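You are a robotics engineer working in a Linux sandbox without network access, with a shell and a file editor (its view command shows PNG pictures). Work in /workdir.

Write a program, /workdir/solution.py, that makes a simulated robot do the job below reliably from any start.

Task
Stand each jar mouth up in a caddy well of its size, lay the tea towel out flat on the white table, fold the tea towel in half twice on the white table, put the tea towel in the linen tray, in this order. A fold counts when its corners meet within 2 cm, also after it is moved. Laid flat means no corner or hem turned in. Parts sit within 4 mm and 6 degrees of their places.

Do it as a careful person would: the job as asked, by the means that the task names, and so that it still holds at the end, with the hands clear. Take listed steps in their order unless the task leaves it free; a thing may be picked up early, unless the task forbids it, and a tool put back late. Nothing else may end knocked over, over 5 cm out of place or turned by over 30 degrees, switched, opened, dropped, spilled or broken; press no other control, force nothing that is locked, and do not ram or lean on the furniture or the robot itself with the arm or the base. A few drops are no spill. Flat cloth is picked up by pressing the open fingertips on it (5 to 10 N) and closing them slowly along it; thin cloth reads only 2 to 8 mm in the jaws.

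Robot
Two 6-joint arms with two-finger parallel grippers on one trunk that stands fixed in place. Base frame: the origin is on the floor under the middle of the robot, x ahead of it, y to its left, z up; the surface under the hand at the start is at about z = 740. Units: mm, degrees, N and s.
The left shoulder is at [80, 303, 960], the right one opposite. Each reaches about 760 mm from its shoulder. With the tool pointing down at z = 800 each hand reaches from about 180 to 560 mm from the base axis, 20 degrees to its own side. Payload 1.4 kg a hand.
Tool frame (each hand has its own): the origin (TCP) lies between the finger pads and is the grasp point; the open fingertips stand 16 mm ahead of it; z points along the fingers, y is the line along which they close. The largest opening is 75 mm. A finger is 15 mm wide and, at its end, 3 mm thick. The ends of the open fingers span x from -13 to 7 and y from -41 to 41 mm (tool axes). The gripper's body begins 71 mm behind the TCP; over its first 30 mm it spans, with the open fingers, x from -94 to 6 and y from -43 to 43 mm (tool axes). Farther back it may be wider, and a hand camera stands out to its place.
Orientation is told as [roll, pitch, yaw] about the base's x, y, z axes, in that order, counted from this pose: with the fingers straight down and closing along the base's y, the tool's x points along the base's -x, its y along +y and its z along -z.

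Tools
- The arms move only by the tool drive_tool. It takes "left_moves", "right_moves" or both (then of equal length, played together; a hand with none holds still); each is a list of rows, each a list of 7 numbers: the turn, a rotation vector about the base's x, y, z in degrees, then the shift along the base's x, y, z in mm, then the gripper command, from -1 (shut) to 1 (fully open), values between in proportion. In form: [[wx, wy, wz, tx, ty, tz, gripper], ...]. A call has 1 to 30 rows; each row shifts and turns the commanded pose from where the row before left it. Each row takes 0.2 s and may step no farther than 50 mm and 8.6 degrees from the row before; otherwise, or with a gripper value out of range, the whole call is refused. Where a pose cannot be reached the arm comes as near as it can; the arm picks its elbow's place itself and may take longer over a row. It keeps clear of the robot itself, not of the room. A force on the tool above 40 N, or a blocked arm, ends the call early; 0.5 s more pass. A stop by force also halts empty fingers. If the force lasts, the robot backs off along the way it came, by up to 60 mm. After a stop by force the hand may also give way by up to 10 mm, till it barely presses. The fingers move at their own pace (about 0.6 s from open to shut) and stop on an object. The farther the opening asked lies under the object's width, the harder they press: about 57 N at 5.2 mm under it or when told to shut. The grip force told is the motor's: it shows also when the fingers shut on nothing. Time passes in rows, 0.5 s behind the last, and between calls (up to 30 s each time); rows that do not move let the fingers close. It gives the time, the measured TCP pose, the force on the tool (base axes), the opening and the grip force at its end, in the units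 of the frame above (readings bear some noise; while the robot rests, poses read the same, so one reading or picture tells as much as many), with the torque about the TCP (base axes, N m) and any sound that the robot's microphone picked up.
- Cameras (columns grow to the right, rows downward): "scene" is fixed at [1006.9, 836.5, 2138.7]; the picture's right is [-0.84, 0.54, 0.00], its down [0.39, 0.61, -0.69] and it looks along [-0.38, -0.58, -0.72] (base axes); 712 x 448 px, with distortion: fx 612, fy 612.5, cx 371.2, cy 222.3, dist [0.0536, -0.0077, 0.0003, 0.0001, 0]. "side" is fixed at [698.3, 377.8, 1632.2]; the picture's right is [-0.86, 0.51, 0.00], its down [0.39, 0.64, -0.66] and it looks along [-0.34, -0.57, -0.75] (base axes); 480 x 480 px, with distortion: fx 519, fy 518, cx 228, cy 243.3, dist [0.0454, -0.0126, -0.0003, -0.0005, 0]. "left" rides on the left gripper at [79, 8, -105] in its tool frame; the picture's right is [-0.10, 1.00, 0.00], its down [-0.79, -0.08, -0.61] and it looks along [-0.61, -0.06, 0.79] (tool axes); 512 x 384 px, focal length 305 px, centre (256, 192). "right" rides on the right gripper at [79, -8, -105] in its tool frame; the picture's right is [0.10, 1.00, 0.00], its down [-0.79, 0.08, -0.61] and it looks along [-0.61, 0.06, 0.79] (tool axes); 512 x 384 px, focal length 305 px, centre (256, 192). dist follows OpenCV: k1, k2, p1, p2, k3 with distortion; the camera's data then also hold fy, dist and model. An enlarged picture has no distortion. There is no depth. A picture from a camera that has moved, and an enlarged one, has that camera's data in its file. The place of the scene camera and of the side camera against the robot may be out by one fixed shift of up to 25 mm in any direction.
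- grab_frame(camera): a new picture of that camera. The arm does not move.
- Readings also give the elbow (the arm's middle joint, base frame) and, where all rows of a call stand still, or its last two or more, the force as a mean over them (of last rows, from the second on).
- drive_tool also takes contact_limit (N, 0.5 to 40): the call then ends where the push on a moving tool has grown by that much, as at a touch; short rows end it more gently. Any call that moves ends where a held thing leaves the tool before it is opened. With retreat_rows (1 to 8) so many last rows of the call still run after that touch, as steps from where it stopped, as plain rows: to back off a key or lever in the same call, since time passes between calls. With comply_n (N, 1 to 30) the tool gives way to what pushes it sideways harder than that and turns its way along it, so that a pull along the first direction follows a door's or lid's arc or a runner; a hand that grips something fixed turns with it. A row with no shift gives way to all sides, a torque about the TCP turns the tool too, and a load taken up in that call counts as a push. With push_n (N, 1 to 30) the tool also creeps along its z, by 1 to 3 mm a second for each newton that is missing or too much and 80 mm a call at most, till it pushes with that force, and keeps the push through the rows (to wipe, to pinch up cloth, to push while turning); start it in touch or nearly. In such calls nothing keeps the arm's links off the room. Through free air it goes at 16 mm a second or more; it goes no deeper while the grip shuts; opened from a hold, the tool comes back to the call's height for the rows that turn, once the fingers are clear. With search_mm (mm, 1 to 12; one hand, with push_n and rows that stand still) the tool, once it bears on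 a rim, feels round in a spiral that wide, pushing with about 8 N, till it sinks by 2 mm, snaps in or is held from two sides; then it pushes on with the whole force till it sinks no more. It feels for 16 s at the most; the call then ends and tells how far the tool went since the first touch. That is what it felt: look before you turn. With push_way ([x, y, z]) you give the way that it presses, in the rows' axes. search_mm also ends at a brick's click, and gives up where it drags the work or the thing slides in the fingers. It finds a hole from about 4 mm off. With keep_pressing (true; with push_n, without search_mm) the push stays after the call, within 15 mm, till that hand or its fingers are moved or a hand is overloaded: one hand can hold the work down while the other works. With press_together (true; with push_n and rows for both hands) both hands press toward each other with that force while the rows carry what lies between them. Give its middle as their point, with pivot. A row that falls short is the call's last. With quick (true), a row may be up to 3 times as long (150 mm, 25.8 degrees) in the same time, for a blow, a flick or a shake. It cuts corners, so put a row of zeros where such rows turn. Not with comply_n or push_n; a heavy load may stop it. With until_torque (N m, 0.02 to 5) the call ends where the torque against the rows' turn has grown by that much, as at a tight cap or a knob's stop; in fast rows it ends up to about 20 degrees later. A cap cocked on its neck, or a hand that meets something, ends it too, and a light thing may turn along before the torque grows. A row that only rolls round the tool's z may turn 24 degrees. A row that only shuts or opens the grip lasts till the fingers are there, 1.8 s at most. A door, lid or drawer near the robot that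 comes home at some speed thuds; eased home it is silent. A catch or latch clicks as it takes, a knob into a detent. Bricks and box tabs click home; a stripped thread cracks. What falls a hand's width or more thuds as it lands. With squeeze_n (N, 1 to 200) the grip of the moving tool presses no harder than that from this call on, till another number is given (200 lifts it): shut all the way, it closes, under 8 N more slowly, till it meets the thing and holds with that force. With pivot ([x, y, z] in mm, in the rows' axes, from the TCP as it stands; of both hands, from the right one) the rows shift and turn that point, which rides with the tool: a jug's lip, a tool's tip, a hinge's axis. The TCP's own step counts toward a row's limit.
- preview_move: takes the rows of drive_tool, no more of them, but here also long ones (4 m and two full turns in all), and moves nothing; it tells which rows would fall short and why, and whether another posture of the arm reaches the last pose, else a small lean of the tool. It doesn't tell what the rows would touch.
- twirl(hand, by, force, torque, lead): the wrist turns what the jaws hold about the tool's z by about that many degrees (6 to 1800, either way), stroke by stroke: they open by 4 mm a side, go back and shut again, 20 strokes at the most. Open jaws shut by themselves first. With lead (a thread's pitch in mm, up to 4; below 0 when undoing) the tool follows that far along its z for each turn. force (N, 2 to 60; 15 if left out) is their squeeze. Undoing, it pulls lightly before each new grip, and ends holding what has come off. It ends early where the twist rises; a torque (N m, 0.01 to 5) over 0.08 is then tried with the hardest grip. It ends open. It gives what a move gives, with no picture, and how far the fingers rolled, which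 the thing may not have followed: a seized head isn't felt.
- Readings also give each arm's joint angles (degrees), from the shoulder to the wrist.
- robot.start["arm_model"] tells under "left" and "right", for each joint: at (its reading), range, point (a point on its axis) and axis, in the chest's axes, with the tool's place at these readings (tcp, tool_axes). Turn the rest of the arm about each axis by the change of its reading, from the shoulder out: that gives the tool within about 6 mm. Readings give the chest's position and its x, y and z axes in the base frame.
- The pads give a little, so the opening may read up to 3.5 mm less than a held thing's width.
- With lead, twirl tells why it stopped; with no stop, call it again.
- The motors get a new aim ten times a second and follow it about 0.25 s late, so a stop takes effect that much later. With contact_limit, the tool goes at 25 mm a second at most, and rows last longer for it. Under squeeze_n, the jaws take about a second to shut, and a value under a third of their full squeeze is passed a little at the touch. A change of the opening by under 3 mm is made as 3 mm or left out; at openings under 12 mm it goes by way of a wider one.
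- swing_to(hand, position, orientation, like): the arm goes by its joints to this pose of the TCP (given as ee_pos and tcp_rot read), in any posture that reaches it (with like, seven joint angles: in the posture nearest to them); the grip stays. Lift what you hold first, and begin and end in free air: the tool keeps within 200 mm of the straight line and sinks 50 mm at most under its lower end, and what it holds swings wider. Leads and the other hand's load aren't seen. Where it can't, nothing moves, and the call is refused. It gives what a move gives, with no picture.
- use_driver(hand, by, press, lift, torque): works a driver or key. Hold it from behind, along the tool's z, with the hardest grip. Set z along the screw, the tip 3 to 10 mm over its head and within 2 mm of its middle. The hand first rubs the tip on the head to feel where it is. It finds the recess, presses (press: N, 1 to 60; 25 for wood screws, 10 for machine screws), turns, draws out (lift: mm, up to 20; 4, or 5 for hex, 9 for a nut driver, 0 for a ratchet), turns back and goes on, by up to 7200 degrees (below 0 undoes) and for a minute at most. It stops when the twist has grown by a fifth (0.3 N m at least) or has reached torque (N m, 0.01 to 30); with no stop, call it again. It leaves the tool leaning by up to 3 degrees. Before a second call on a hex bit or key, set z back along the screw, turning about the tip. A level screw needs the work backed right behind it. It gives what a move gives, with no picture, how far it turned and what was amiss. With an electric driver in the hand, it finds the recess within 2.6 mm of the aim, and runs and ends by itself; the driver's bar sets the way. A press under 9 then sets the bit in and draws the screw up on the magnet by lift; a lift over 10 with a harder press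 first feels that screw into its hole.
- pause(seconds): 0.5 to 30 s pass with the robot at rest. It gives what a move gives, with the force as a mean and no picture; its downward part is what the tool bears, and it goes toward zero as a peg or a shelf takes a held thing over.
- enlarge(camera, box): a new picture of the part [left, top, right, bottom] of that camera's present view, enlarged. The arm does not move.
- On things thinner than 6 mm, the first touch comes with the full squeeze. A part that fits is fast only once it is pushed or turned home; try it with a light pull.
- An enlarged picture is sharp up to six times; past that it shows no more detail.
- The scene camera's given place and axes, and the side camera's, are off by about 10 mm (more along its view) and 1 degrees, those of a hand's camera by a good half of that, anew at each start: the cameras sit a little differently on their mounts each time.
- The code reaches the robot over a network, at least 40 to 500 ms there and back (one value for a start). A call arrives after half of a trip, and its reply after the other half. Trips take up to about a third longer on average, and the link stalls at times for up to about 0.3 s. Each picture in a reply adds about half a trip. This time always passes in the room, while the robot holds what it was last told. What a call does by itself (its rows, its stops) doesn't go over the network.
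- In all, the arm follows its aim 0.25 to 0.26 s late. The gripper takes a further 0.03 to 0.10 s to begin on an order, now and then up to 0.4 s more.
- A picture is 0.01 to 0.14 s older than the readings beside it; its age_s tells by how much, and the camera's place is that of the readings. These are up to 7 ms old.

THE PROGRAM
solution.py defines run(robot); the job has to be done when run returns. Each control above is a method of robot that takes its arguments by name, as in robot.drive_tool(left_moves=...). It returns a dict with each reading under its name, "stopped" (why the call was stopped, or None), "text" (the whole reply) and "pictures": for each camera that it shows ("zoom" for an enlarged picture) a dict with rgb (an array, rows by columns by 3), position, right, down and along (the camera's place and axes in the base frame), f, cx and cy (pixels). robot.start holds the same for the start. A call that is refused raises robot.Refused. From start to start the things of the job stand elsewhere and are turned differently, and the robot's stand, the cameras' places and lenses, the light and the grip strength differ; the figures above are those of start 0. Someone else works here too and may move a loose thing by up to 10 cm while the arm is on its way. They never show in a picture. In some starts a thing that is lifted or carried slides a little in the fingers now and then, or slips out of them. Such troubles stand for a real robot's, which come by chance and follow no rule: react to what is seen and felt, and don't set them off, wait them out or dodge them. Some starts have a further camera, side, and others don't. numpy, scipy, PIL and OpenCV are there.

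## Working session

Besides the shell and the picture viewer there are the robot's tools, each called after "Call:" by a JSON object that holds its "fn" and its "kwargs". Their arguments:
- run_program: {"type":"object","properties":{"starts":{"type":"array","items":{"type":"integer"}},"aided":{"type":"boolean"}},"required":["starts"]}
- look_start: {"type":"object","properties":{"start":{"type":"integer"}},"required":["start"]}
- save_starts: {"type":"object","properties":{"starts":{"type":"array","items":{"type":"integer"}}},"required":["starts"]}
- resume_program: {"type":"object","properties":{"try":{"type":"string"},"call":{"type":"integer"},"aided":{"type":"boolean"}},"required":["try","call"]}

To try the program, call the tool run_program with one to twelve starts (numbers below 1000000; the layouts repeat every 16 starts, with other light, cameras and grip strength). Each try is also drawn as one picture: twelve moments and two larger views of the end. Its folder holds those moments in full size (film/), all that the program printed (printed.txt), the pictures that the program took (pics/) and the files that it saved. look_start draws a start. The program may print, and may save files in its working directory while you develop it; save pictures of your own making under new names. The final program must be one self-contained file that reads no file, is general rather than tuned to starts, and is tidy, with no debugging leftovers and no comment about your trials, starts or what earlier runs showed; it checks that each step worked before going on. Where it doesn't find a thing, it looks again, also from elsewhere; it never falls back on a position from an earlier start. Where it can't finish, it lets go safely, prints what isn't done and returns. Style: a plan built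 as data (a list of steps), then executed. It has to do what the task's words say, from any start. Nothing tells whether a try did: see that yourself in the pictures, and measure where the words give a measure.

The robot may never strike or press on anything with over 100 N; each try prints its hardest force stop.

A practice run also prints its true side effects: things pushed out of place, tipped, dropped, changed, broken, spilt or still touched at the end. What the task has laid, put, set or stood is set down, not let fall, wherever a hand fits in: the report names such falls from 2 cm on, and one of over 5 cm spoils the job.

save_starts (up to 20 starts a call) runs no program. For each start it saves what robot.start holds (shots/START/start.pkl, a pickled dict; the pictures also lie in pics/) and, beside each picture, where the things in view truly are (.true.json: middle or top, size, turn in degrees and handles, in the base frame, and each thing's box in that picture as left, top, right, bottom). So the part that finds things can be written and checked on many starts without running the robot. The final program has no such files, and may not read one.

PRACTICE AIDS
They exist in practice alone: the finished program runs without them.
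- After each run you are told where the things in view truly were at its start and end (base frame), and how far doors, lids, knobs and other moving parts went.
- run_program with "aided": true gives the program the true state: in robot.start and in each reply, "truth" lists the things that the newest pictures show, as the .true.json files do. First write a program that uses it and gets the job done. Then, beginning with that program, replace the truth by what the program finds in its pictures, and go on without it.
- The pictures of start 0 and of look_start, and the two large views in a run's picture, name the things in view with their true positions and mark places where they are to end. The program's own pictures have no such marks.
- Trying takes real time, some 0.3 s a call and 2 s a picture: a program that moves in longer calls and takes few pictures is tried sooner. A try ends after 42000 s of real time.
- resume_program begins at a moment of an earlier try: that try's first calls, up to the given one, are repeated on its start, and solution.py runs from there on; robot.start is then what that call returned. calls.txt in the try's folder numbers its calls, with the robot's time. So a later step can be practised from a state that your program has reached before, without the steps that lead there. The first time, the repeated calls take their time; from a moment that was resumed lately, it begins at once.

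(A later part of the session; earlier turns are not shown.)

```bash
cd /workdir; cat runs/070_start1/out.txt | dev/c.sh | cut -c1-260; cat dev/lg.py | head -60; cat src/30_view.py | sed -n 1,100p
```

```text
[8 801s] see_towel t008 area 0.49 seen 1.00 rag 10 sides [186 311 193 316] true [8 10 312 309 308 314] [1 1 5 1] err [ 7 3 2 11] 0.5
[8 801s] HAUL Doubling HOOK c11.5 gap63 turn2 r [449 -72]>[564 -83] l [436 56]>[544 71]
[11 814s] sight right 0.89 [-4. -6] true corners [[4.0 6.0] [5.0 13.0]]
[11 814s] HAUL Hooking HOOK c6.1 gap26 turn55 r [ 369 -150]>[449 -72] l [304 -52]>[308 -68]
[17 825s] sight left 0.98 [2. 4] true corners [[4.0 6.0] [5.0 13.0]]
[24 840s] pinch [[-1 20 9]] [r 45.6 0 l 3.9 11] [[298 -61 10] [296 -61 26] [606 -81 6] [610 -73 1]] [16 10 312 311 308 314]
[37 867s] done [[302 -112 1] [297 -114 1] [599 -84 5] [603 -76 1]] [5 10 303 303 298 308] [r 1.6 60 l 64.4 0] 
[39 870s] sight left 0.91 [-12. -6] true corners [[1.0 -8.0] [6.0 -7.0]]
[47 884s] pinch [[-6 4 14]] [r 1.6 60 l 3.1 60] [[298 -107 1] [294 -110 2] [594 -56 5] [597 -49 1]] [5 9 305 305 301 309]
[49 890s] top 149 [[254 -103 54] [248 -101 52] [286 -114 62] [284 -109 53]] [7 10 31 42 35 37]
[52 896s] carry [[-2 1 -3] [2 -2 5]] [r 1.6 60 l 3.1 60] [[420 -108 1] [420 -106 3] [473 -122 4] [459 -120 2]] [3 14 41 56 55 42]
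[57 906s] done [[420 -107 1] [419 -106 3] [471 -122 4] [458 -121 1]] [2 13 41 55 54 42] local [[-17 16 -1] [-17 18 1] [22 -20 2] [11 -14 -1]]
[62 916s] END maxrss 265
import pickle,cv2,numpy as np,glob,sys
sys.path.insert(0,'/workdir/dev')
np.set_printoptions(precision=2,suppress=True,linewidth=200)
def load(run,decode=True):
    out=[]
    with open(f'/workdir/runs/{run}/log.pk','rb') as f:
        while True:
            try: n,k,r=pickle.load(f)
            except EOFError: break
            if decode:
                for p in r['pictures'].values(): p['rgb']=cv2.imdecode(p['rgb'],1)
            out.append((n,k,r))
    return out
def state(run):
    import sol
    S=pickle.load(open(f'/workdir/runs/{run}/state.pk','rb'))
    for vs in S[1:]:
        for v in vs:
            if not hasattr(v,'filled'): v.filled=(v.rgb.max(2)>0).astype(np.uint8) if not v.camera.arm else np.ones(v.rgb.shape[:2],np.uint8)
            v.refresh()
    return S
def to_mine(st,n):
    """rigid map truth->my frame from the caddy"""
    import truth,sol
    c=truth.things(n%16)[0]; T=sol.Landmark.caddy([*c['centre'][:2],np.radians(c['yaw']+90)])
    a=sol.bearing(st.room.caddy.middle)-sol.bearing(T.middle); R=sol.turn_about(2,a); d=st.room.caddy.middle-R@T.middle
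    return lambda p:R@np.array(p,float)+d, a
ALL=[0,1,2,3,4,5,6,8,10,11,13,15]
def logviews(run,st):
    """all pictures of a run as Views under st's calibration"""
    import sol
    out={}
    for i,(n,k,r) in enumerate(load(run)):
        if 'left_ee_pos' in r:
            for a in st.arms:
                old=a.read; a.take(r); a.sense=np.where(abs(a.read-old)>0.002,np.sign(a.read-old),a.sense)
        if n in('grab_frame','enlarge'): out[i]=sol.View(st.cameras[k['camera']],list(r['pictures'].values())[0],st.arms); out[i].truth=r.get('truth')
    return out
# ---------------------------------------------------------------------------------------- pictures

def picture_pose(picture):
    left, _, right = np.linalg.svd(np.array([picture[k] for k in ("right", "down", "along")]).T)
    return np.array(picture["position"], float), left @ right


def sample(image, pixels, outside=np.nan):
    """The image's values at pixel positions, which are given in an array of any shape."""
    shape = pixels.shape[:-1]
    grid = np.clip(pixels, -1e4, 1e4).astype(np.float32).reshape(-1, shape[-1], 2)
    values = cv2.remap(image, grid, None, cv2.INTER_LINEAR, borderValue=(outside,) * 4)
    return values.reshape(shape + image.shape[2:])


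def blur(image, sigma):
    return cv2.GaussianBlur(image.astype(np.float32), (0, 0), sigma)


def disc(radius):
    size = 2 * max(int(round(radius)), 1) + 1
    return cv2.getStructuringElement(cv2.MORPH_ELLIPSE, (size, size))


class Camera:
    """A camera that is fixed in the room or, with `arm`, rides on a hand."""

    def __init__(self, name, picture, arm=None):
        self.name, self.arm = name, arm
        self.given_pose = picture_pose(picture)
        self.focal, self.centre = picture["f"], np.array([picture["cx"], picture["cy"]])
        self.size = np.array(picture["rgb"].shape[1::-1])
        self.error = np.zeros(6)

    def pose(self, read=None, sense=None):
        if self.arm:
            joints = self.arm.joints if read is None else self.arm.to_true(read, sense)
            return self.arm.camera(joints)
        position, axes = self.given_pose
        return position + axes @ self.error[:3], axes @ from_rotvec(self.error[3:])

    def pixels(self, points, pose):
        """Where points show in the whole picture, from one camera pose or from many."""
        position, axes = pose
        local = (points - position[..., None, :]) @ axes
        return self.centre + self.focal * local[..., :2] / np.maximum(local[..., 2:], 1.0)

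    def clear_of_fingers(self, points, pose, margin=15):
        """Which points a hand's camera shows past its own fingers."""
        column, row = np.moveaxis(self.pixels(points, pose), -1, 0)
        beside = abs(column - self.centre[0])
        lowest = 150 + np.where(beside < 55, 120, np.maximum(beside - 110, 0))
        return (beside < self.centre[0] - margin) & (row > margin) & (row < lowest)


class View:
    """An undistorted picture with the pose of its camera and the places of the arms in it."""

    def __init__(self, camera, picture, arms):
        self.camera, self.rgb = camera, np.asarray(picture["rgb"], np.uint8)
        self.focal, self.centre = picture["f"], np.array([picture["cx"], picture["cy"]]) - 0.5
        self.size = np.array(self.rgb.shape[1::-1])
        self.filled = np.ones(self.rgb.shape[:2], np.uint8)
        if picture.get("dist") is not None:
            ideal = np.array([[self.focal, 0, self.centre[0]], [0, self.focal, self.centre[1]], UP])
            lens = ideal.copy()
            lens[1, 1] = picture["fy"]
            self.rgb, self.filled = (cv2.undistort(image, lens, np.array(picture["dist"], float), None, ideal)
                                     for image in (self.rgb, self.filled))
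        self.postures = [(arm, arm.read, arm.sense, arm.width) for arm in arms]
        self.posture = ()
        if camera.arm:
            (position, axes), (place, mount) = picture_pose(picture), CAMERA_MOUNT[camera.name]
            tool = axes @ mount.T
            self.posture = (camera.arm.inverse(position - tool @ place, tool), camera.arm.sense)
        self.refresh()

    def refresh(self):
        """Takes over the latest calibration."""
        self.position, self.axes = self.camera.pose(*self.posture)
        return self

    def depth(self, points):
        return (points - self.position) @ self.axes[:, 2]

    def scale(self, point):
        """Pixels to the mm at a point."""
        return self.focal / max(self.depth(point), 1.0)

    def project(self, points):
        local = (points - self.position) @ self.axes
        return self.centre + self.focal * local[..., :2] / np.maximum(local[..., 2:], 1e-2)

    def shows(self, point):
        return self.depth(point) > 40 and (abs(2 * self.project(point) - self.size) < self.size).all()

    def rays(self, pixels):
        return at_height((np.asarray(pixels, float) - self.centre) / self.focal, 1.0) @ self.axes.T

    def on_plane(self, pixels, z):
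```

```bash
cd /workdir; python3 build.py x_r.py >/dev/null; ls runs/070_start1; cat > dev/t53.py <<'E'
import lg,sol,pickle,sys,numpy as np,cv2
from sol import *
run=sys.argv[1]
st,known=pickle.load(open(f'/workdir/runs/{run}/t008.pk','rb'))
tw=st.last_towel
V=lg.logviews(run,st)
pale=tw.pale_way()
closed=np.array([0,1.,0])
opts=doublings(st,tw,closed); h=best_haul(st,opts,1)
hook,helper=h.arms
marks={'hook':h.pulls[hook].mark,'corner':h.hooking.pulls[helper].mark,'closed':h.pulls[helper].mark}
print([(i,v.camera.name) for i,v in V.items()])
ims=[]
for i,v in V.items():
    if i<8 or not v.camera.arm: continue
    for n,m in marks.items():
        r=[]
        for dz in range(-12,13,3):
            mm=replace(m,corner=m.corner+dz*UP); q,s=mm.locate(v,22); r.append((dz,round(float(q),3),(m.hems@s).round().astype(int).tolist()))
        if max(x[1] for x in r)>.8: print(i,v.camera.name,n,'eye',(v.position-m.corner).round(),r); ims.append(v.rgb[...,::-1])
cv2.imwrite('/workdir/view/a.png',np.hstack(ims[:3]))
E
cd dev; python3 t53.py 070_start1
```

```text
calls.txt
film
film.png
film1.png
log.pk
out.txt
pics
printed.txt
solution.py
t008.pk
t008.pngTraceback (most recent call last):
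  File "/workdir/dev/t53.py", line 5, in <module>
    tw=st.last_towel
       ^^^^^^^^^^^^^
AttributeError: 'Station' object has no attribute 'last_towel'
```

```bash
cd /workdir/dev; cat harness.py | head -70; sed -i 's/^tw=st.last_towel/V=lg.logviews(run,st); tw=Towel(st.room,[v for i,v in V.items() if i<8])/; s/^V=lg.logviews(run,st)$//' t53.py; python3 t53.py 070_start1
```

```text
import sys,os,time,pickle,traceback,resource
np.set_printoptions(precision=2,suppress=True,linewidth=200)
class Spy:
    def __init__(s,robot):
        s.robot=robot; s.start=robot.start; s.Refused=robot.Refused; s.t0=time.time(); s.n=0; s.time=0; s.truth=robot.start.get('truth'); s.known={t['name']:t for t in s.truth or []}
        s.f=open('log.pk','wb'); s.note('start',{},robot.start)
    def note(s,name,k,r):
        r=dict(r); r['pictures']={c:dict(p,rgb=cv2.imencode('.png',p['rgb'],[cv2.IMWRITE_PNG_COMPRESSION,1])[1]) for c,p in r.get('pictures',{}).items()}
        pickle.dump((name,k,r),s.f); s.f.flush()
    def __getattr__(s,name):
        def call(**k):
            r=getattr(s.robot,name)(**k); s.n+=1; s.time=r.get('time',s.time); s.truth=r.get('truth') or s.truth; s.last=r; s.known.update({t['name']:t for t in s.truth or []})
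            s.note(name,k,r); return r
        return call
    def thing(s,n): return [t for t in s.truth or [] if n in t['name']]
def say(*a):
    print('[%d %.0fs r%.0f c%.0f]'%(SPY.n,SPY.time,time.time()-SPY.t0,time.process_time()),*a,flush=True)
def startno(): return int(os.getcwd().split('start')[-1].split('_')[0])
def trace(name,show=lambda r,*a,**k:r,owner=None):
    f=getattr(owner,name) if owner else globals()[name]
    def g(*a,**k):
        try: r=f(*a,**k)
        except Trouble as e: say(name,'TROUBLE',e); raise
        t=show(r,*a,**k)
        if t is not ...: say(name,t)
        return r
    if owner: setattr(owner,name,g)
    else: globals()[name]=g
real_run=globals().get('run')
def run(robot):
    global SPY
    SPY=Spy(robot); sys.stdout=open('out.txt','w')
    try: experiment(SPY)
    except Exception: print(traceback.format_exc())
    say('END maxrss',resource.getrusage(resource.RUSAGE_SELF).ru_maxrss//1024)
def dump(obj,name):
    import types
    m=types.ModuleType('sol'); sys.modules['sol']=m
    for k,v in list(globals().items()):
        if isinstance(v,type) and v.__module__ in('<run_path>','__main__','sol'): v.__module__='sol'; setattr(m,k,v)
    pickle.dump(obj,open(name,'wb'))
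def save(st,name):
    r=st.rig.robot; st.rig.robot=None; t=st.__dict__.pop('last_towel',None); dump((st,SPY.known),name+'.pk'); st.rig.robot=r; st.last_towel=t; say('SAVED',name,'after call',SPY.n)
[(4, 'left'), (6, 'right'), (7, 'scene'), (8, 'side'), (11, 'right'), (15, 'scene'), (16, 'side'), (17, 'left'), (24, 'left'), (37, 'right'), (39, 'left'), (47, 'left'), (50, 'scene'), (51, 'side'), (57, 'scene'), (60, 'scene'), (61, 'side'), (62, 'scene')]
11 right hook eye [ 83. -77. 147.] [(-12, 0.918, [11, 3]), (-9, 0.929, [9, 1]), (-6, 0.937, [8, -2]), (-3, 0.926, [6, -4]), (0, 0.895, [5, -6]), (3, 0.848, [3, -9]), (6, 0.784, [1, -11]), (9, 0.708, [-1, -13]), (12, 0.636, [-4, -15])]
11 right closed eye [ 83. -77. 147.] [(-12, 0.906, [9, 3]), (-9, 0.891, [8, 0]), (-6, 0.8, [7, -4]), (-3, 0.74, [5, -9]), (0, 0.699, [4, -13]), (3, 0.593, [3, -16]), (6, 0.493, [1, 20]), (9, 0.375, [0, 17]), (12, 0.305, [-3, 13])]
17 left corner eye [ 99.  12. 190.] [(-12, 0.949, [7, 5]), (-9, 0.958, [8, 4]), (-6, 0.967, [9, 4]), (-3, 0.972, [10, 4]), (0, 0.977, [11, 3]), (3, 0.974, [12, 3]), (6, 0.97, [13, 2]), (9, 0.961, [14, 2]), (12, 0.95, [15, 1])]
39 left corner eye [141. 268. 171.] [(-12, 0.821, [-10, 5]), (-9, 0.859, [-8, 7]), (-6, 0.876, [-5, 11]), (-3, 0.902, [-3, 14]), (0, 0.93, [0, -21]), (3, 0.94, [2, -18]), (6, 0.947, [5, -14]), (9, 0.953, [8, -11]), (12, 0.955, [11, -7])]
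39 left closed eye [141. 268. 171.] [(-12, 0.729, [-4, -14]), (-9, 0.796, [-4, -12]), (-6, 0.856, [-4, -10]), (-3, 0.895, [-4, -9]), (0, 0.898, [-3, -7]), (3, 0.869, [-3, -5]), (6, 0.819, [-3, -3]), (9, 0.752, [-3, -1]), (12, 0.684, [-3, 2])]
47 left corner eye [126. 263. 118.] [(-12, 0.614, [-4, 8]), (-9, 0.607, [-2, -22]), (-6, 0.733, [0, -22]), (-3, 0.785, [2, -17]), (0, 0.83, [5, -11]), (3, 0.856, [8, -6]), (6, 0.875, [11, -1]), (9, 0.883, [14, 5]), (12, 0.882, [17, 11])]
```

```bash
cd /workdir; cat > /tmp/e.py <<'E'
import sys; sys.path.insert(0,'/workdir/dev'); from ed import *
between('72_towel_haul.py','    def sight(self, arm):','    def shift(self, arm, shift','''    def sight(self, arm):
        """How far the cloth lies beside where a hand expects it, as far as its camera can tell."""
        mark = self.pulls[arm].mark
        if not mark:
            return np.zeros(3)
        view = self.station.look(self.station.cameras[arm.name])
        findings = [replace(mark, corner=mark.corner + rise * UP).locate(view) for rise in range(-9, 10, 3)]
        match, shift = max(findings, key=lambda finding: finding[0])
        return shift * (match > 0.6)

''')
sub('74_towel_steps.py',
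('GRIP_ALONG, GRIP_INWARD, CREASE_ROLL, DOUBLING_ROLL, SLIDE_LAG = 31.0, 13.0, 2.5, 0.0, 7 * DEG','GRIP_ALONG, GRIP_INWARD, CREASE_ROLL, SLIDE_LAG = 31.0, 13.0, 2.5, 7 * DEG'),
('HOOK_AHEAD = np.array([0, 0, 0, 0, 0, 0, 3, 12, 17, 20, 20])','HOOK_AHEAD = np.array([-17, -17, -17, -17, -17, -17, -13, -2, 4, 8, 8])'),
('''    """A pull made over for a hook, which stays ahead of the other hand by the cloth that that one has gathered."""
    line, way = at_height(pull.track - pinch.track, 0.0), unit(at_height(pull.sweep + pinch.sweep, 0.0))
    track = pull.track + np.outer(HOOK_ABOVE, UP) + np.outer(HOOK_AHEAD, way)
''','''    """A pull made over for a hook. The crease forms ahead of it, and the other hand has cloth gathered in its jaws."""
    line = unit(at_height(pull.track - pinch.track, 0.0))
    ahead = left_of(line) * np.sign(left_of(line[-1]) @ pull.sweep)
    track = pull.track + np.outer(HOOK_ABOVE, UP) + HOOK_AHEAD[:, None] * ahead
'''),
('45 * unit(line[-1]) + 8 * UP','45 * line[-1] + 8 * UP'),
(' * [1, -1], along) + DOUBLING_ROLL * across',' * [1, -1], along)'))
E
python3 /tmp/e.py; python3 - <<'E'
import re
p='/workdir/dev/kit3.py'; s=open(p).read()
a=s.index("    def sight(h,arm):"); b=s.index("    def shot(h,label,cams):")
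s=s[:a]+'''    def sighted(s,h,arm):
        mark=h.pulls[arm].mark; t=''
        if not mark: return ...
        if SPY.truth: c=towel_truth(st,SPY); t=((c[np.argsort(norm(c-mark.corner))[:2]]-mark.corner)@mark.hems.T).round().tolist()
        return arm.name,(mark.hems@s).round(1),'true corners',t
    trace('sight',sighted,Haul)
'''+s[b:]
open(p,'w').write(s)
E
cat > dev/x_r.py <<'E'
def experiment(robot):
    st=take_over(robot,'/workdir/runs/026_start1/t325.pk'); watch_work(st); lenient()
    tw=see_towel(st,np.array([[450.,0]])+square_steps(150,50)[:,:2]); h=best_haul(st,doublings(st,tw,np.array([0,1.,0])),1)
    h.run(tw); st.park(); c=towel_truth(st,SPY); film(st,surroundings(c.mean(0)+[75,90,0],125),['side'],'free'); film(st,surroundings(c.mean(0),45),['scene'],'end')
    tw=see_towel(st,c.mean(0)[None,:2]+[75,90]+square_steps(100,50)[:,:2])
    locate_tray(st, st.overlook(st.arms, st.room.tray.middle + square_steps(240, 60)))
    for side in ([0,1.,0],[1.,0,0]):
        o=stowings(st,tw,np.array(side)); say(side,sorted(round(x.cost) for x in o))
    h=best_haul(st,stowings(st,tw,np.array([1.,0,0]))); h.run(tw); st.park(); c=towel_truth(st,SPY); film(st,surroundings(st.room.tray.middle,135),['scene','side'],'tray'); film(st,surroundings(c.mean(0),45),['scene'],'end'); say(*state(st))
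E
python3 build.py x_r.py; cat build.py
```

```text
3135 lines
import glob,sys
s=''.join(open(f).read() for f in sorted(glob.glob('/workdir/src/*.py'))).rstrip()+'\n'
open('/workdir/dev/sol.py','w').write(s)
if len(sys.argv)>1:
    s+='\n\n'+''.join(open('/workdir/dev/'+f+'.py').read() for f in ('harness','jr','kit3'))+open('/workdir/dev/'+sys.argv[1]).read()
open('/workdir/solution.py','w').write(s)
compile(s,'solution.py','exec'); print(len(s.split('\n')),'lines')
```

Call:
{"fn": "resume_program", "kwargs": {"try": "053_start1", "call": 377, "aided": true}}

```text
start 1: the program ran to its end; ended at 982 s after 90 calls; force stops 0; side effects: none; picture: runs/071_start1/film.png
truly, at the start (base frame, mm): jar caddy middle [563.0, 397.0, 757.0], turned -108.0 degrees; small washed jar middle [315.0, 358.0, 773.0], turned 122.0 degrees; small washed jar middle [332.0, 94.0, 773.0], turned -70.0 degrees; large washed jar middle [498.0, 188.0, 787.0], turned 0.0 degrees; large washed jar middle [415.0, 139.0, 787.0], turned -31.0 degrees; tea towel middle [500.0, -30.0, 761.0], its own corners [[495.0, -18.0, 745.0], [471.0, -165.0, 755.0], [515.0, -67.0, 799.0], [549.0, 115.0, 741.0]], 24% lying open; white table top [542.0, -35.0, 740.0], turned 90.0 degrees; tray top [442.0, -355.0, 744.0], turned -90.0 degrees; linen tray middle [442.0, -355.0, 752.0], turned -90.0 degrees
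truly, at the end (base frame, mm): jar caddy middle [559.0, 400.0, 757.0], turned -108.0 degrees; small washed jar middle [512.0, 415.0, 783.0], turned 52.0 degrees; small washed jar middle [453.0, 433.0, 783.0], turned -5.0 degrees; large washed jar middle [581.0, 392.0, 797.0], turned 5.0 degrees; large washed jar middle [655.0, 369.0, 797.0], turned -1.0 degrees; tea towel middle [458.0, -332.0, 755.0], its own corners [[388.0, -334.0, 747.0], [390.0, -343.0, 745.0], [452.0, -326.0, 745.0], [431.0, -317.0, 745.0]], 23% lying open; white table top [542.0, -35.0, 740.0], turned 90.0 degrees; tray top [442.0, -355.0, 744.0], turned -90.0 degrees; linen tray middle [442.0, -355.0, 752.0], turned -90.0 degrees
```

```bash
cd /workdir; dev/r2.sh 1
```

```text
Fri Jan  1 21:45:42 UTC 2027
runs/071_start1/
HAUL Doubling HOOK c10.8 gap58 turn4 r [433 -74]>[551 -83] l [436 56]>[543 71]
sight right [ 7 -1] true corners [[2.0 7.0] [4.0 15.0]]
HAUL Hooking HOOK c5.7 gap33 turn54 r [ 371 -151]>[433 -74] l [305 -54]>[309 -69]
sight left [10 5] true corners [[2.0 7.0] [4.0 15.0]]
pinch [[-1 22 7]] [r 45.6 0 l 6.2 60] [[294 -60 8] [295 -61 12] [604 -84 5] [608 -75 1]] [4 10 314 309 310 313]
done [[299 -85 1] [302 -108 1] [593 -88 3] [598 -80 1]] [23 10 299 292 294 297] [r 2.3 60 l 64.0 0] 
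sight left [-3 -7] true corners [[5.0 -1.0] [5.0 22.0]]
pinch [[-4 -1 17]] [r 2.3 60 l 2.7 60] [[294 -93 1] [292 -96 1] [593 -69 3] [597 -60 1]] [4 10 305 303 301 308]
carry [[-1 -1 -2] [2 -1 4]] [r 2.3 60 l 2.7 60] [[412 -98 1] [413 -100 2] [488 -127 7] [443 -107 1]] [2 50 33 80 82 31]
done [[411 -97 1] [412 -99 1] [487 -128 7] [442 -108 1]] [2 50 33 81 83 31] local [[-19 22 -2] [-19 20 -2] [35 -40 4] [4 -2 -2]]
[0 1.0 0] [2 13 21 28 47 74 162 326]
[1.0 0 0] [5 20 23 39 81 111 119 211]
HAUL Haul TOWING c1.9 gap999 turn3 r [539 -11]>[ 505 -350]
pinch [[-22 1 7]] [r 4.7 7] [[414 -92 1] [416 -94 1] [490 -125 2] [444 -102 1]] [3 51 32 81 83 29]
carry [[-3 1 0]] [r 4.7 7] [[394 -326 7] [397 -335 5] [459 -317 5] [436 -309 5]] [10 24 46 64 66 48]
done [[395 -326 7] [397 -335 5] [459 -317 5] [437 -309 5]] [9 23 46 64 65 49] local [[-27 -3 2] [-25 -13 0] [37 3 0] [16 13 0]]
[[395 -326 7] [397 -335 5] [459 -317 5] [437 -309 5]] [9 23 46 64 65 49]
```

View /workdir/view/a.png

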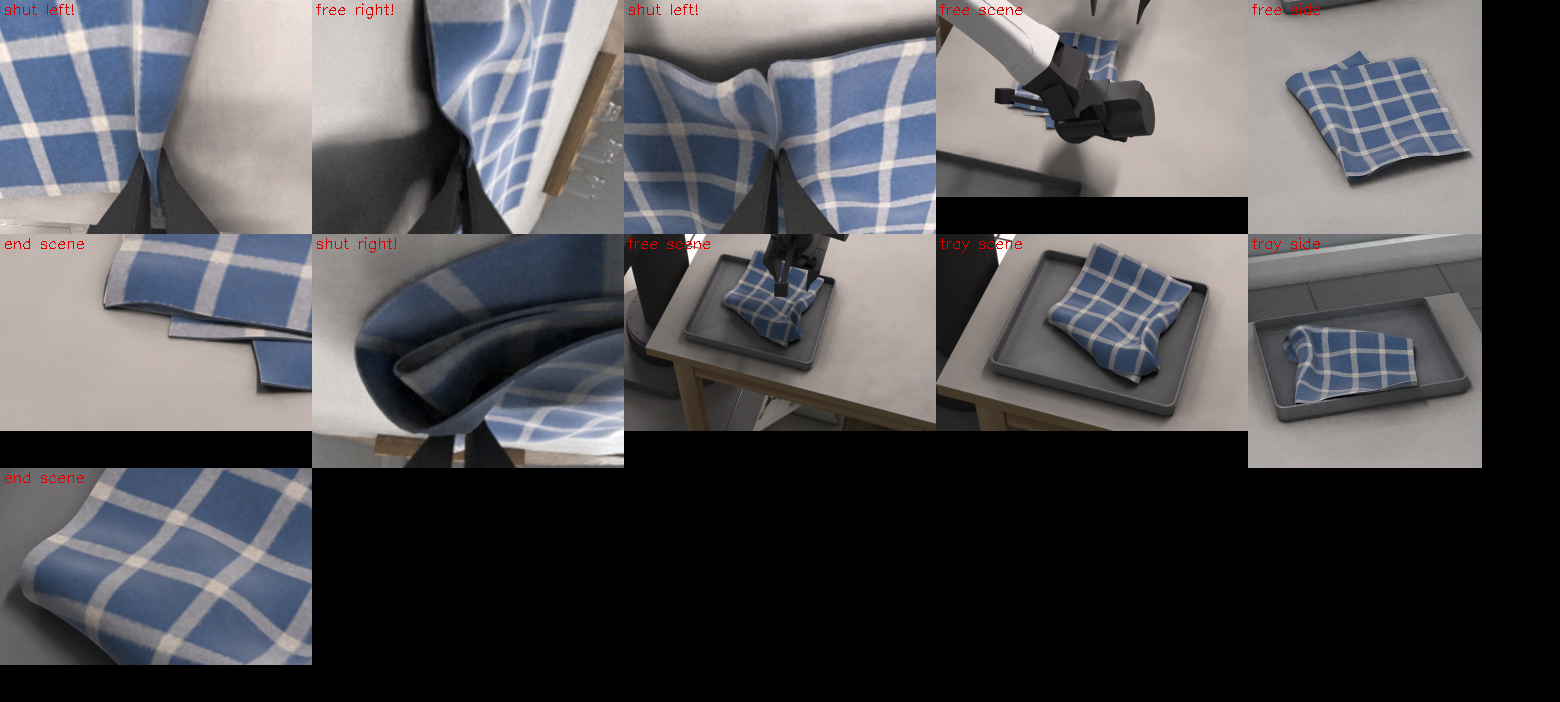

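```bash
cd /workdir; for r in 044_start1 067_start1; do echo $r; cat runs/$r/out.txt | dev/c.sh | cut -c1-230 | tail -16; done; cat dev/t41.py; cat dev/old/kit5_hookmid.py | cut -c1-260 | head -70
```

```text
044_start1
 [ 0.31 0.02 -0.95]]]
[18 735s] ruck c0.4 gap999 r [434 14]>[434 14]
[24 757s] pressed [-1.3 0.2 -0.1] [[309 91 1] [306 84 2] [551 -96 3] [556 -97 1]] [8 5 309 304 305 308] 0.51 755.0 [13.7 0.1 72.2 0.1]
[25 760s] rucked [-1.1 0.3 -0.2] [[320 68 1] [316 65 2] [530 -92 3] [535 -94 1]] [5 5 269 265 264 270] 0.48 763.0 [13.7 0.1 36.3 0.1]
[26 762s] left [[320 68 1] [316 65 2] [530 -92 3] [535 -94 1]] [5 5 269 265 264 270] 0.48 764.0 [13.7 0.1 36.7 0.2]
[30 776s] outside [ 0.4 1.2 -0.8] camera 1
[31 778s] inside [ 1.6 0.8 -0.9] [-1. -2. 2] [[320 68 1] [316 65 2] [529 -92 3] [535 -94 1]] [5 6 269 264 263 270] 0.48 770.0 [71.8 0.1 39.4 0.0]
[33 780s] hooked [[321 68 1] [317 65 2] [528 -91 4] [533 -93 2]] [5 5 266 262 261 267] 0.48 767.0 [71.8 0.0 2.0 60.0]
[42 795s] closed [-0.9 -0.5 14.3] [[330 90 1] [325 92 1] [541 -76 3] [547 -78 1]] [4 6 274 273 268 279] 0.42 780.0 [2.7 59.9 2.0 59.8]
[45 802s] top [[270 107 68] [269 110 74] [301 82 54] [311 93 25]] [6 32 61 46 42 66] 0.12 931.0 [2.7 59.8 2.0 59.8]
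[48 805s] touch [[362 73 10] [364 74 14] [369 67 7] [372 94 1]] [4 27 25 11 9 25] 0.14 871.0 [2.7 59.5 2.0 60.1]
[51 810s] laid [[-0 1 1] [-1 -4 3]] [[455 30 1] [457 31 4] [456 27 1] [437 68 1]] [3 46 42 5 3 43] 0.24 782.0 [2.7 60.1 2.0 60.2]
[55 816s] unhooked [[454 31 1] [456 33 3] [456 28 1] [437 68 1]] [3 45 41 5 3 40] 0.25 782.0 [2.7 60.1 14.0 0.0]
[57 822s] released [[458 37 1] [460 39 4] [459 34 1] [443 76 1]] [4 44 41 5 3 40] 0.28 762.0 [72.2 0.0 14.0 0.0]
[57 822s] way/side [[7.0 -7.0] [8.0 -4.0] [10.0 -9.0] [-25.0 19.0]]
[60 822s] END maxrss 282
067_start1
[10 810s] np.float644.3 np.float6423.0 np.float6414.0 [66 54 59 64 31 68 47 80 68 66]
[19 842s] pinch [[ 2 21 8]] [[298 -57 8] [298 -58 20] [606 -80 6] [610 -73 1]] [12 9 312 308 308 312] [3.9 16 45.6 0]
[19 842s] pinched [l [314 -58 8] 3 11 -2 3.9 16 r [ 374 -146 57] 58 0 1 45.6 0] [[298 -57 8] [298 -58 20] [606 -80 6] [610 -73 1]] [12 9 312 308 308 312]
[23 849s] outside [l [319 -66 50] 11 0 -1 3.9 16 r [ 373 -138 30] 58 -1 0 45.6 0] [[304 -69 52] [305 -66 65] [602 -81 5] [606 -73 1]] [13 9 305 303 301 307]
[26 853s] inside [l [318 -66 51] 11 0 -1 3.9 16 r [366 -69 27] 58 0 -2 45.6 0] [[303 -69 52] [304 -66 65] [602 -81 6] [606 -73 1]] [13 9 306 303 302 308]
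[29 860s] middle [l [317 -68 46] 4 0 0 3.9 16 r [459 -71 27] 58 0 1 45.6 0] [[303 -72 48] [305 -72 61] [604 -80 6] [607 -71 1]] [13 10 307 303 303 307]
[33 864s] hooked [l [317 -68 46] 4 0 1 3.9 16 r [458 -79 15] 58 0 2 2.3 60] [[304 -73 49] [306 -73 61] [604 -79 6] [606 -71 1]] [12 9 306 303 303 306]
[36 873s] let go [[304 -111 1] [299 -112 1] [604 -79 6] [606 -71 1]] [5 9 304 307 301 309]
[45 889s] closed [-4.1 3.7 14.6] [l [440 63 15] 1 -10 -2 2.7 60 r [459 -79 14] 58 0 1 2.3 60] [[302 -105 1] [297 -107 1] [600 -54 5] [602 -48 1]] [5 7 306 308 303 311]
[48 895s] top 151 [[518 -163 39] [510 -159 43] [553 -190 91] [570 -186 75]] [10 24 68 72 69 74]
[51 898s] touch [[476 -122 13] [455 -110 14] [474 -117 31] [483 -108 17]] [24 19 16 26 19 28]
[54 904s] laid [l [427 147 12] 1 0 4 2.7 60 r [322 53 20] 45 14 2 2.3 60] [[401 -63 17] [389 -56 16] [381 -36 10] [398 -42 9]] [14 18 23 22 34 18]
[57 916s] unhooked [[401 -62 15] [389 -56 14] [386 -38 9] [400 -40 6]] [13 14 24 19 29 21]
[59 920s] released [[399 -63 14] [387 -56 13] [384 -39 9] [399 -41 6]] [14 15 23 18 29 20]
[59 920s] local [[-14 6 4] [0 8 2] [13 -3 -2] [1 -11 -4]]
[64 930s] END maxrss 284
"""tips call by call"""
import sys; from lg import *
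import sol; from sol import *
sys.modules['__main__'].__dict__.update({k:v for k,v in sol.__dict__.items() if isinstance(v,type)})
import lg
run,a,b=sys.argv[1],int(sys.argv[2]),int(sys.argv[3])
L=lg.load(run,False)
class Rb: start=L[0][2]
st=pickle.load(open('/workdir/runs/026_start1/t325.pk','rb')) if len(sys.argv)<5 else pickle.load(open(sys.argv[4],'rb'))
st=st[0]
for i,(n,k,r) in enumerate(L):
    if 'left_ee_pos' not in r: continue
    for m in st.arms:
        old=m.read; m.take(r); m.sense=np.where(abs(m.read-old)>0.002,np.sign(m.read-old),m.sense)
    if a<=i<=b:
        t=[t for t in r.get('truth',[]) if t['name']=='tea towel']
        print(i,*[f"{(m.tip-[0,0,740]).round(1)} c{m.pose[1][2,1]/DEG:.1f} {m.force.round().astype(int)} {m.width} {m.grip_force}|" for m in st.arms],(np.array(t[0]['own_corners'])-[0,0,740]).astype(int).ravel() if t else '',r['stopped'] or '')
def hands(st): return [(a.name[0],(a.tip-[0,0,740]).round(),round(float(abs(np.arcsin(a.pose[1][2,1]))/DEG)),round(float(np.arcsin(a.pose[1][2,0])/DEG)),round(a.force[2]),a.width,round(a.grip_force)) for a in st.arms]
def tell(st,label,*a): say(label,*a,*state(st)[:2]); return towel_truth(st,SPY)
HOOK=Pinch(opening=46,lead=0,strictness=12,within=1.5,drop=14,cant=58*DEG)
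LOOP=Pinch(opening=72,lead=0,strictness=12,within=2.5,drop=10,drag=140,force=8)
PEEL=Pinch(opening=64,lead=32,strictness=6,within=3,drop=20,force=6,bulk=1,cant=3.2*DEG)
class Hooked(Haul):
    def steer(h,pull):
        k=h.kind; h.kind=getattr(pull,'kind',k)
        try: return super().steer(pull)
        finally: h.kind=k
def hook_lays(st,corners,open_side,roll_o=8,roll_c=8,inset=42,z=27,kind=LOOP):
    sides=side_lengths(corners); out=[]
    for side in np.argsort(sides)[:2]:
        a,b,c,d=np.roll(corners,-side,axis=0); s,e=(a+d)/2,(b+c)/2; along=unit(e-s); o=int(along@open_side>0); lf=left_of(along)
        grips=np.array([s+(18,inset)[o]*along,e-(inset,18)[o]*along])+roll_c*lf
        for cost,pulls,k,stretch in lays(st,grips,[lf]*2,along,(sides[side],sides[side-1]/2),kind,sides[side]-18-inset+22):
            p=pulls[o]; line=at_height(p.track-pulls[1-o].track,0.); way=unit(at_height(pulls[0].sweep+pulls[1].sweep,0.))
            p.kind=HOOK; p.outward=np.unwrap(bearing(line)); p.flip=-np.sign(left_of(line[-1])@way); p.sweep=45*unit(line[-1])+8*UP
            p.track[:2]+=(roll_o-roll_c)*lf; p.track[:2,2]=TABLE_Z+z+np.array([0,8]); p.track[-2:,2]+=HOOK.drop-kind.drop; p.track[2:]+=np.outer([20,25,27,27,25,18,10,2,0],UP)+np.outer([0,0,0,0,3,12,17,20,20],way)
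            out.append((cost,[p,pulls[1-o]],k,stretch))
    return out
def loop_gather(h,arm,loop=36,easing=10):
    rig=h.rig
    with suppress(Slip): rig.send({arm:np.tile(arm.aim,(5,1))},np.linspace(h.kind.opening,loop,5))
    with suppress(Slip):
        goal=arm.shift_tip(arm.joints,easing*UP); rig.follow({arm:[(arm.joints+goal)/2]}); rig.settle({arm:goal},within=3,tries=3)
    for _ in range(3):
        with suppress(Slip): rig.set_jaws({arm:0.}); break
    with suppress(Slip): rig.follow({arm:[arm.shift_tip(arm.joints,10*UP)]},rest=2)
def peel_plan(st,h,corner,inward,along,entry=70,lift=55):
    """along: from the corner toward the middle"""
    po,pc=h.pulls; O,C=po.arm,pc.arm; grip=corner+52*inward+15*along
    back=(corner+entry*along-po.track[0])@along*along
    stops=np.array([back-70*inward+30*UP]*3+[back-62*inward+3*UP,back+10*inward+3*UP,back*.6+6*inward+2*UP,0*UP,0*UP,0*UP,0*UP])
    path=O.shift_tip(np.tile(h.paths[O][SUBSTEPS],(len(stops),1)),stops); n=np.arange(len(stops))*SUBSTEPS
    path=resample(path,n,np.arange(n[-1]+1))
    track=grip+np.outer([0,12,lift,lift,lift,lift-10,20],UP)-np.outer([0,4,22,22,22,22,16],inward)+np.outer([0,0,8,8,8,6,2],along)
    g=Haul.__new__(Haul); g.kind,g.station,g.rig,g.room,g.stretching=PEEL,st,st.rig,st.room,False; g.pulls=[Pull(C,track,np.full(len(track),bearing(-inward)),-10*along+12*UP)]; g.paths={O:path}
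    g.cost,g.paths[C]=g.steer(g.pulls[0])
    gap=gap_between(O,path,C,g.paths[C],(HOOK.opening,20))[::SUBSTEPS].round() if g.cost<1e3 else None; del g.paths[O]
    return g,path,(round(g.cost,1),(O.slack(path).min()/DEG).round(),st.room.clearance(O,path,HOOK.opening).min().round(),gap)
def hook_run(st,h,g,plough,tw):
    rig=st.rig; po,pc=h.pulls; O,C=po.arm,pc.arm; mid=lambda k:np.mean([p.track[k] for p in h.pulls],0); both=[O.name+'!',C.name+'!']; S=SUBSTEPS
    at=surroundings(at_height((g.pulls[0].track[0]+po.track[0])/2,740.),110,60)
    O.opening=HOOK.opening; st.travel(O,plough[0],rest=1); C.opening=PEEL.opening; st.travel(C,g.paths[C][0],rest=2)
    g.pinch(); tell(st,'pinched',hands(st))
    rig.follow({O:plough[2*S:3*S+1],C:g.paths[C][2*S:3*S+1]},speed=.4,rest=2); rig.settle({O:plough[3*S]},within=1.5,tries=3); tell(st,'outside',hands(st)); film(st,at,both[:1]+['scene'],'outside')
    rig.follow({O:plough[3*S:4*S+1],C:g.paths[C][3*S:4*S+1]},speed=.25,rest=2); tell(st,'inside',hands(st)); film(st,at,both[:1],'inside')
    rig.follow({O:plough[4*S:6*S+1],C:g.paths[C][4*S:6*S+1]},speed=.2,rest=2); rig.settle({O:plough[6*S]},within=1.5,tries=2); tell(st,'middle',hands(st)); film(st,at,both[:1]+['scene'],'middle')
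    y=O.pose[1][:,1]; y=-y*np.sign(y[2])
    with suppress(Slip): rig.follow({O:[O.shift_tip(plough[6*S],y*HOOK.opening*.3)]},speed=.15,opening=4.); rig.set_jaws({O:0.})
    tell(st,'hooked',hands(st))
    rig.follow({C:g.paths[C][6*S:7*S+1]},speed=.3); g.release(); tell(st,'let go'); film(st,at,both[:1],'hooked')
    C.opening=h.kind.opening; st.travel(C,h.paths[C][0],rest=1)
    for n in range(3):
        h.press([C],h.kind.force+2*n); loop_gather(h,C); tell(st,'closed',(C.tip-pc.track[0]).round(1),hands(st)); film(st,None,[C.name+'!'],'shut')
        if C.width>1.4: break
        rig.follow({C:[h.shifted(C,SUBSTEPS,NEAR*UP)]},speed=.3); rig.set_jaws({C:h.kind.opening})
    top=(TOP+1)*SUBSTEPS; h.advance(2*SUBSTEPS,top); h.stretch(top,top+SUBSTEPS); tell(st,'top',round(norm(O.tip-C.tip))); film(st,surroundings(at_height(mid(TOP),TABLE_Z),100,170),['scene','side'],'top')
    last=-2*SUBSTEPS-1; h.advance(top+SUBSTEPS,top+3*SUBSTEPS); tell(st,'touch'); film(st,surroundings(at_height(mid(TOP+2),TABLE_Z),120,120),['scene'],'touch'); h.advance(top+3*SUBSTEPS,last); rig.settle({a:p[last] for a,p in h.paths.items()},within=5,tries=1
    rig.set_jaws({O:14.}); rig.follow({O:h.paths[O][-2*SUBSTEPS:]},speed=.3); tell(st,'unhooked')
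    rig.set_jaws({C:h.kind.opening}); rig.follow({C:h.paths[C][-2*SUBSTEPS:]},speed=.4)
    way=unit(at_height(pc.track[-1]-pc.track[-3],0.)); c=loc(st,way,'released'); st.park(); film(st,surroundings(at_height(mid(-2),TABLE_Z)-70*way,125),['scene','side'],'free'); film(st,surroundings(c.mean(0),45),['scene'],'end')
    return way
```

```bash
cd /workdir; ls runs/071_start1/pics | grep -v json | tr '\n' ' '; cat runs/071_start1/calls.txt | sed -n 1,3p; cd dev; python3 t41.py 071_start1 44 58 | cut -c1-220; python3 t41.py 070_start1 46 58 | cut -c1-220
```

```text
429_zoom.png 433_left.png 435_right.png 436_zoom.png 437_zoom.png 440_right.png 444_zoom.png 445_zoom.png 446_left.png 454_left.png 466_right.png 468_left.png 480_left.png 488_zoom.png 491_zoom.png 492_zoom.png 494_left.png 497_right.png 498_zoom.png 499_zoom.png 501_left.png 503_right.png 506_zoom.png 507_zoom.png 514_right.png 518_zoom.png 521_zoom.png 522_zoom.png 523_zoom.png 1 2.3 s drive_tool
2 2.5 s grab_frame
3 6.3 s drive_tool
44 [430.8  47.8   0.4] c-1.0 [ 0  0 -2] 35.9 0.3| [440.7 -81.4  14.5] c48.7 [-1  0  1] 2.3 60.3| [ 291  -94    1  291 -104    2  592  -81    4  596  -72    1] 
45 [428.2  49.6   4.7] c-1.5 [ 0  0 -2] 35.9 0.1| [440.8 -81.4  14.4] c48.7 [-2  1  1] 2.3 59.9| [ 291  -94    1  291 -105    2  592  -81    3  596  -73    1] 
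46 [430.1  47.7   8.6] c-1.4 [-1  1 -2] 35.9 0.1| [440.8 -81.5  14.4] c48.7 [-2  1  1] 2.3 60.5| [ 291  -94    1  291 -105    2  592  -81    3  596  -73    1] 
47 [430.7  47.6   9.9] c-1.3 [2 0 0] 2.7 59.8| [440.9 -81.5  14.3] c48.7 [-2  0  1] 2.3 60.1| [ 290 -100    1  288 -103    1  591  -80    3  594  -71    1] 
48 [429.7  48.   16.6] c-1.6 [ 0  0 -1] 2.7 60.0| [440.9 -81.5  14.3] c48.7 [-2  0  1] 2.3 60.3| [ 290 -100    1  288 -103    1  590  -79    3  594  -70    1] 
50 [260.   51.2 159.2] c-0.2 [ 2 -3  1] 2.7 60.2| [247.5 -70.4 188.7] c48.7 [ 3 -2 -1] 2.3 59.8| [ 207 -112   58  195 -111   65  265 -131   87  251 -120   60] 
51 [261.   52.8 161.5] c0.1 [ 2 -4  1] 2.7 60.2| [247.4 -82.  187.2] c48.5 [ 0  1 -2] 2.3 60.5| [ 230 -122   55  230 -123   61  272 -140   85  265 -126   57] 
52 [543.6  56.5  15. ] c0.5 [-7  2  2] 2.7 60.0| [551.1 -78.3  10.3] c48.2 [-6  1  2] 2.3 60.1| [ 408 -106    1  409 -108    2  484 -136    7  439 -116    1] 
53 [543.8  56.4  15. ] c0.6 [-6  2  2] 2.7 60.1| [550.7 -77.6  10.7] c48.2 [ 0  0 -1] 14.0 0.0| [ 407 -106    1  409 -108    2  484 -136    6  439 -116    1] 
54 [544.1  56.3  15.1] c0.6 [-7  2  2] 2.7 59.8| [ 551.8 -120.9   87.3] c48.5 [ 5 -1 -2] 14.0 0.1| [ 407 -105    1  408 -107    2  483 -137    6  438 -116    1] 
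55 [545.1  56.2  10. ] c0.6 [0 0 0] 71.8 0.0| [ 551.7 -120.9   87.7] c48.5 [ 5 -2 -1] 14.0 0.1| [ 406 -105    1  408 -107    1  482 -137    7  438 -116    1] 
56 [551.2  64.3  87.5] c-0.5 [ 6 -2  0] 71.8 0.0| [ 551.7 -121.1   87.8] c48.5 [ 4  0 -1] 14.0 0.0| [ 407 -105    1  408 -107    1  483 -137    7  438 -116    1] 
58 [156.  437.  288.8] c0.0 [2 1 1] 71.8 0.0| [ 552.2 -121.4   88.3] c48.6 [ 4  0 -1] 14.0 0.0| [ 407 -105    1  408 -107    1  483 -137    7  438 -116    1] 
46 [418.6  53.   13.6] c-1.6 [-1  1 -2] 3.1 60.2| [445.8 -86.4  14.7] c48.5 [-1  0  1] 1.6 60.0| [ 294 -114    1  290 -117    2  591  -66    5  594  -59    1] 
48 [250.2  54.6 161. ] c-0.6 [ 2 -2  0] 3.1 59.8| [262.1 -71.7 189.1] c48.7 [ 2 -1 -1] 1.6 60.0| [ 208 -109   65  202 -106   63  277 -119   67  269 -114   57] 
49 [252.7  62.4 161.5] c0.1 [ 1 -4  1] 3.1 59.9| [260.3 -84.6 187.1] c48.4 [ 0  2 -2] 1.6 60.5| [ 250 -109   54  244 -107   52  282 -121   62  280 -116   53] 
52 [536.2  61.4  14.8] c0.4 [-2  0  2] 3.1 60.1| [562.3 -81.4  11.6] c48.4 [ 4  0 -2] 1.6 60.4| [ 416 -116    1  416 -114    3  469 -131    4  455 -129    2] 
53 [536.2  61.5  14.7] c0.4 [-2  1  1] 3.1 60.0| [562.  -80.9  11. ] c48.4 [ 1 -1 -1] 13.7 0.1| [ 416 -116    1  417 -114    3  468 -131    4  455 -129    1] 
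54 [536.3  61.7  14.5] c0.4 [-3  0  2] 3.1 59.9| [ 563.2 -128.3   86.3] c48.3 [ 6 -1 -2] 13.7 0.0| [ 416 -116    1  415 -114    3  467 -131    4  454 -130    1] 
55 [536.9  61.9  11.8] c0.4 [-5  1  0] 72.2 0.0| [ 563.1 -128.3   86.6] c48.4 [ 5 -1 -2] 13.7 0.0| [ 416 -115    1  415 -114    3  467 -131    4  454 -130    1] 
56 [542.6  71.1  87.6] c-1.0 [-1  0 -1] 72.2 0.1| [ 563.1 -128.4   86.9] c48.4 [ 5 -1 -2] 13.7 0.1| [ 416 -115    1  415 -114    3  467 -131    4  454 -130    1] 
58 [157.4 436.7 286.8] c-0.1 [2 1 2] 72.2 0.0| [ 562.8 -128.7   87.4] c48.4 [ 4  0 -1] 13.7 0.1| [ 416 -115    1  415 -114    3  467 -131    4  454 -130    1] 
```

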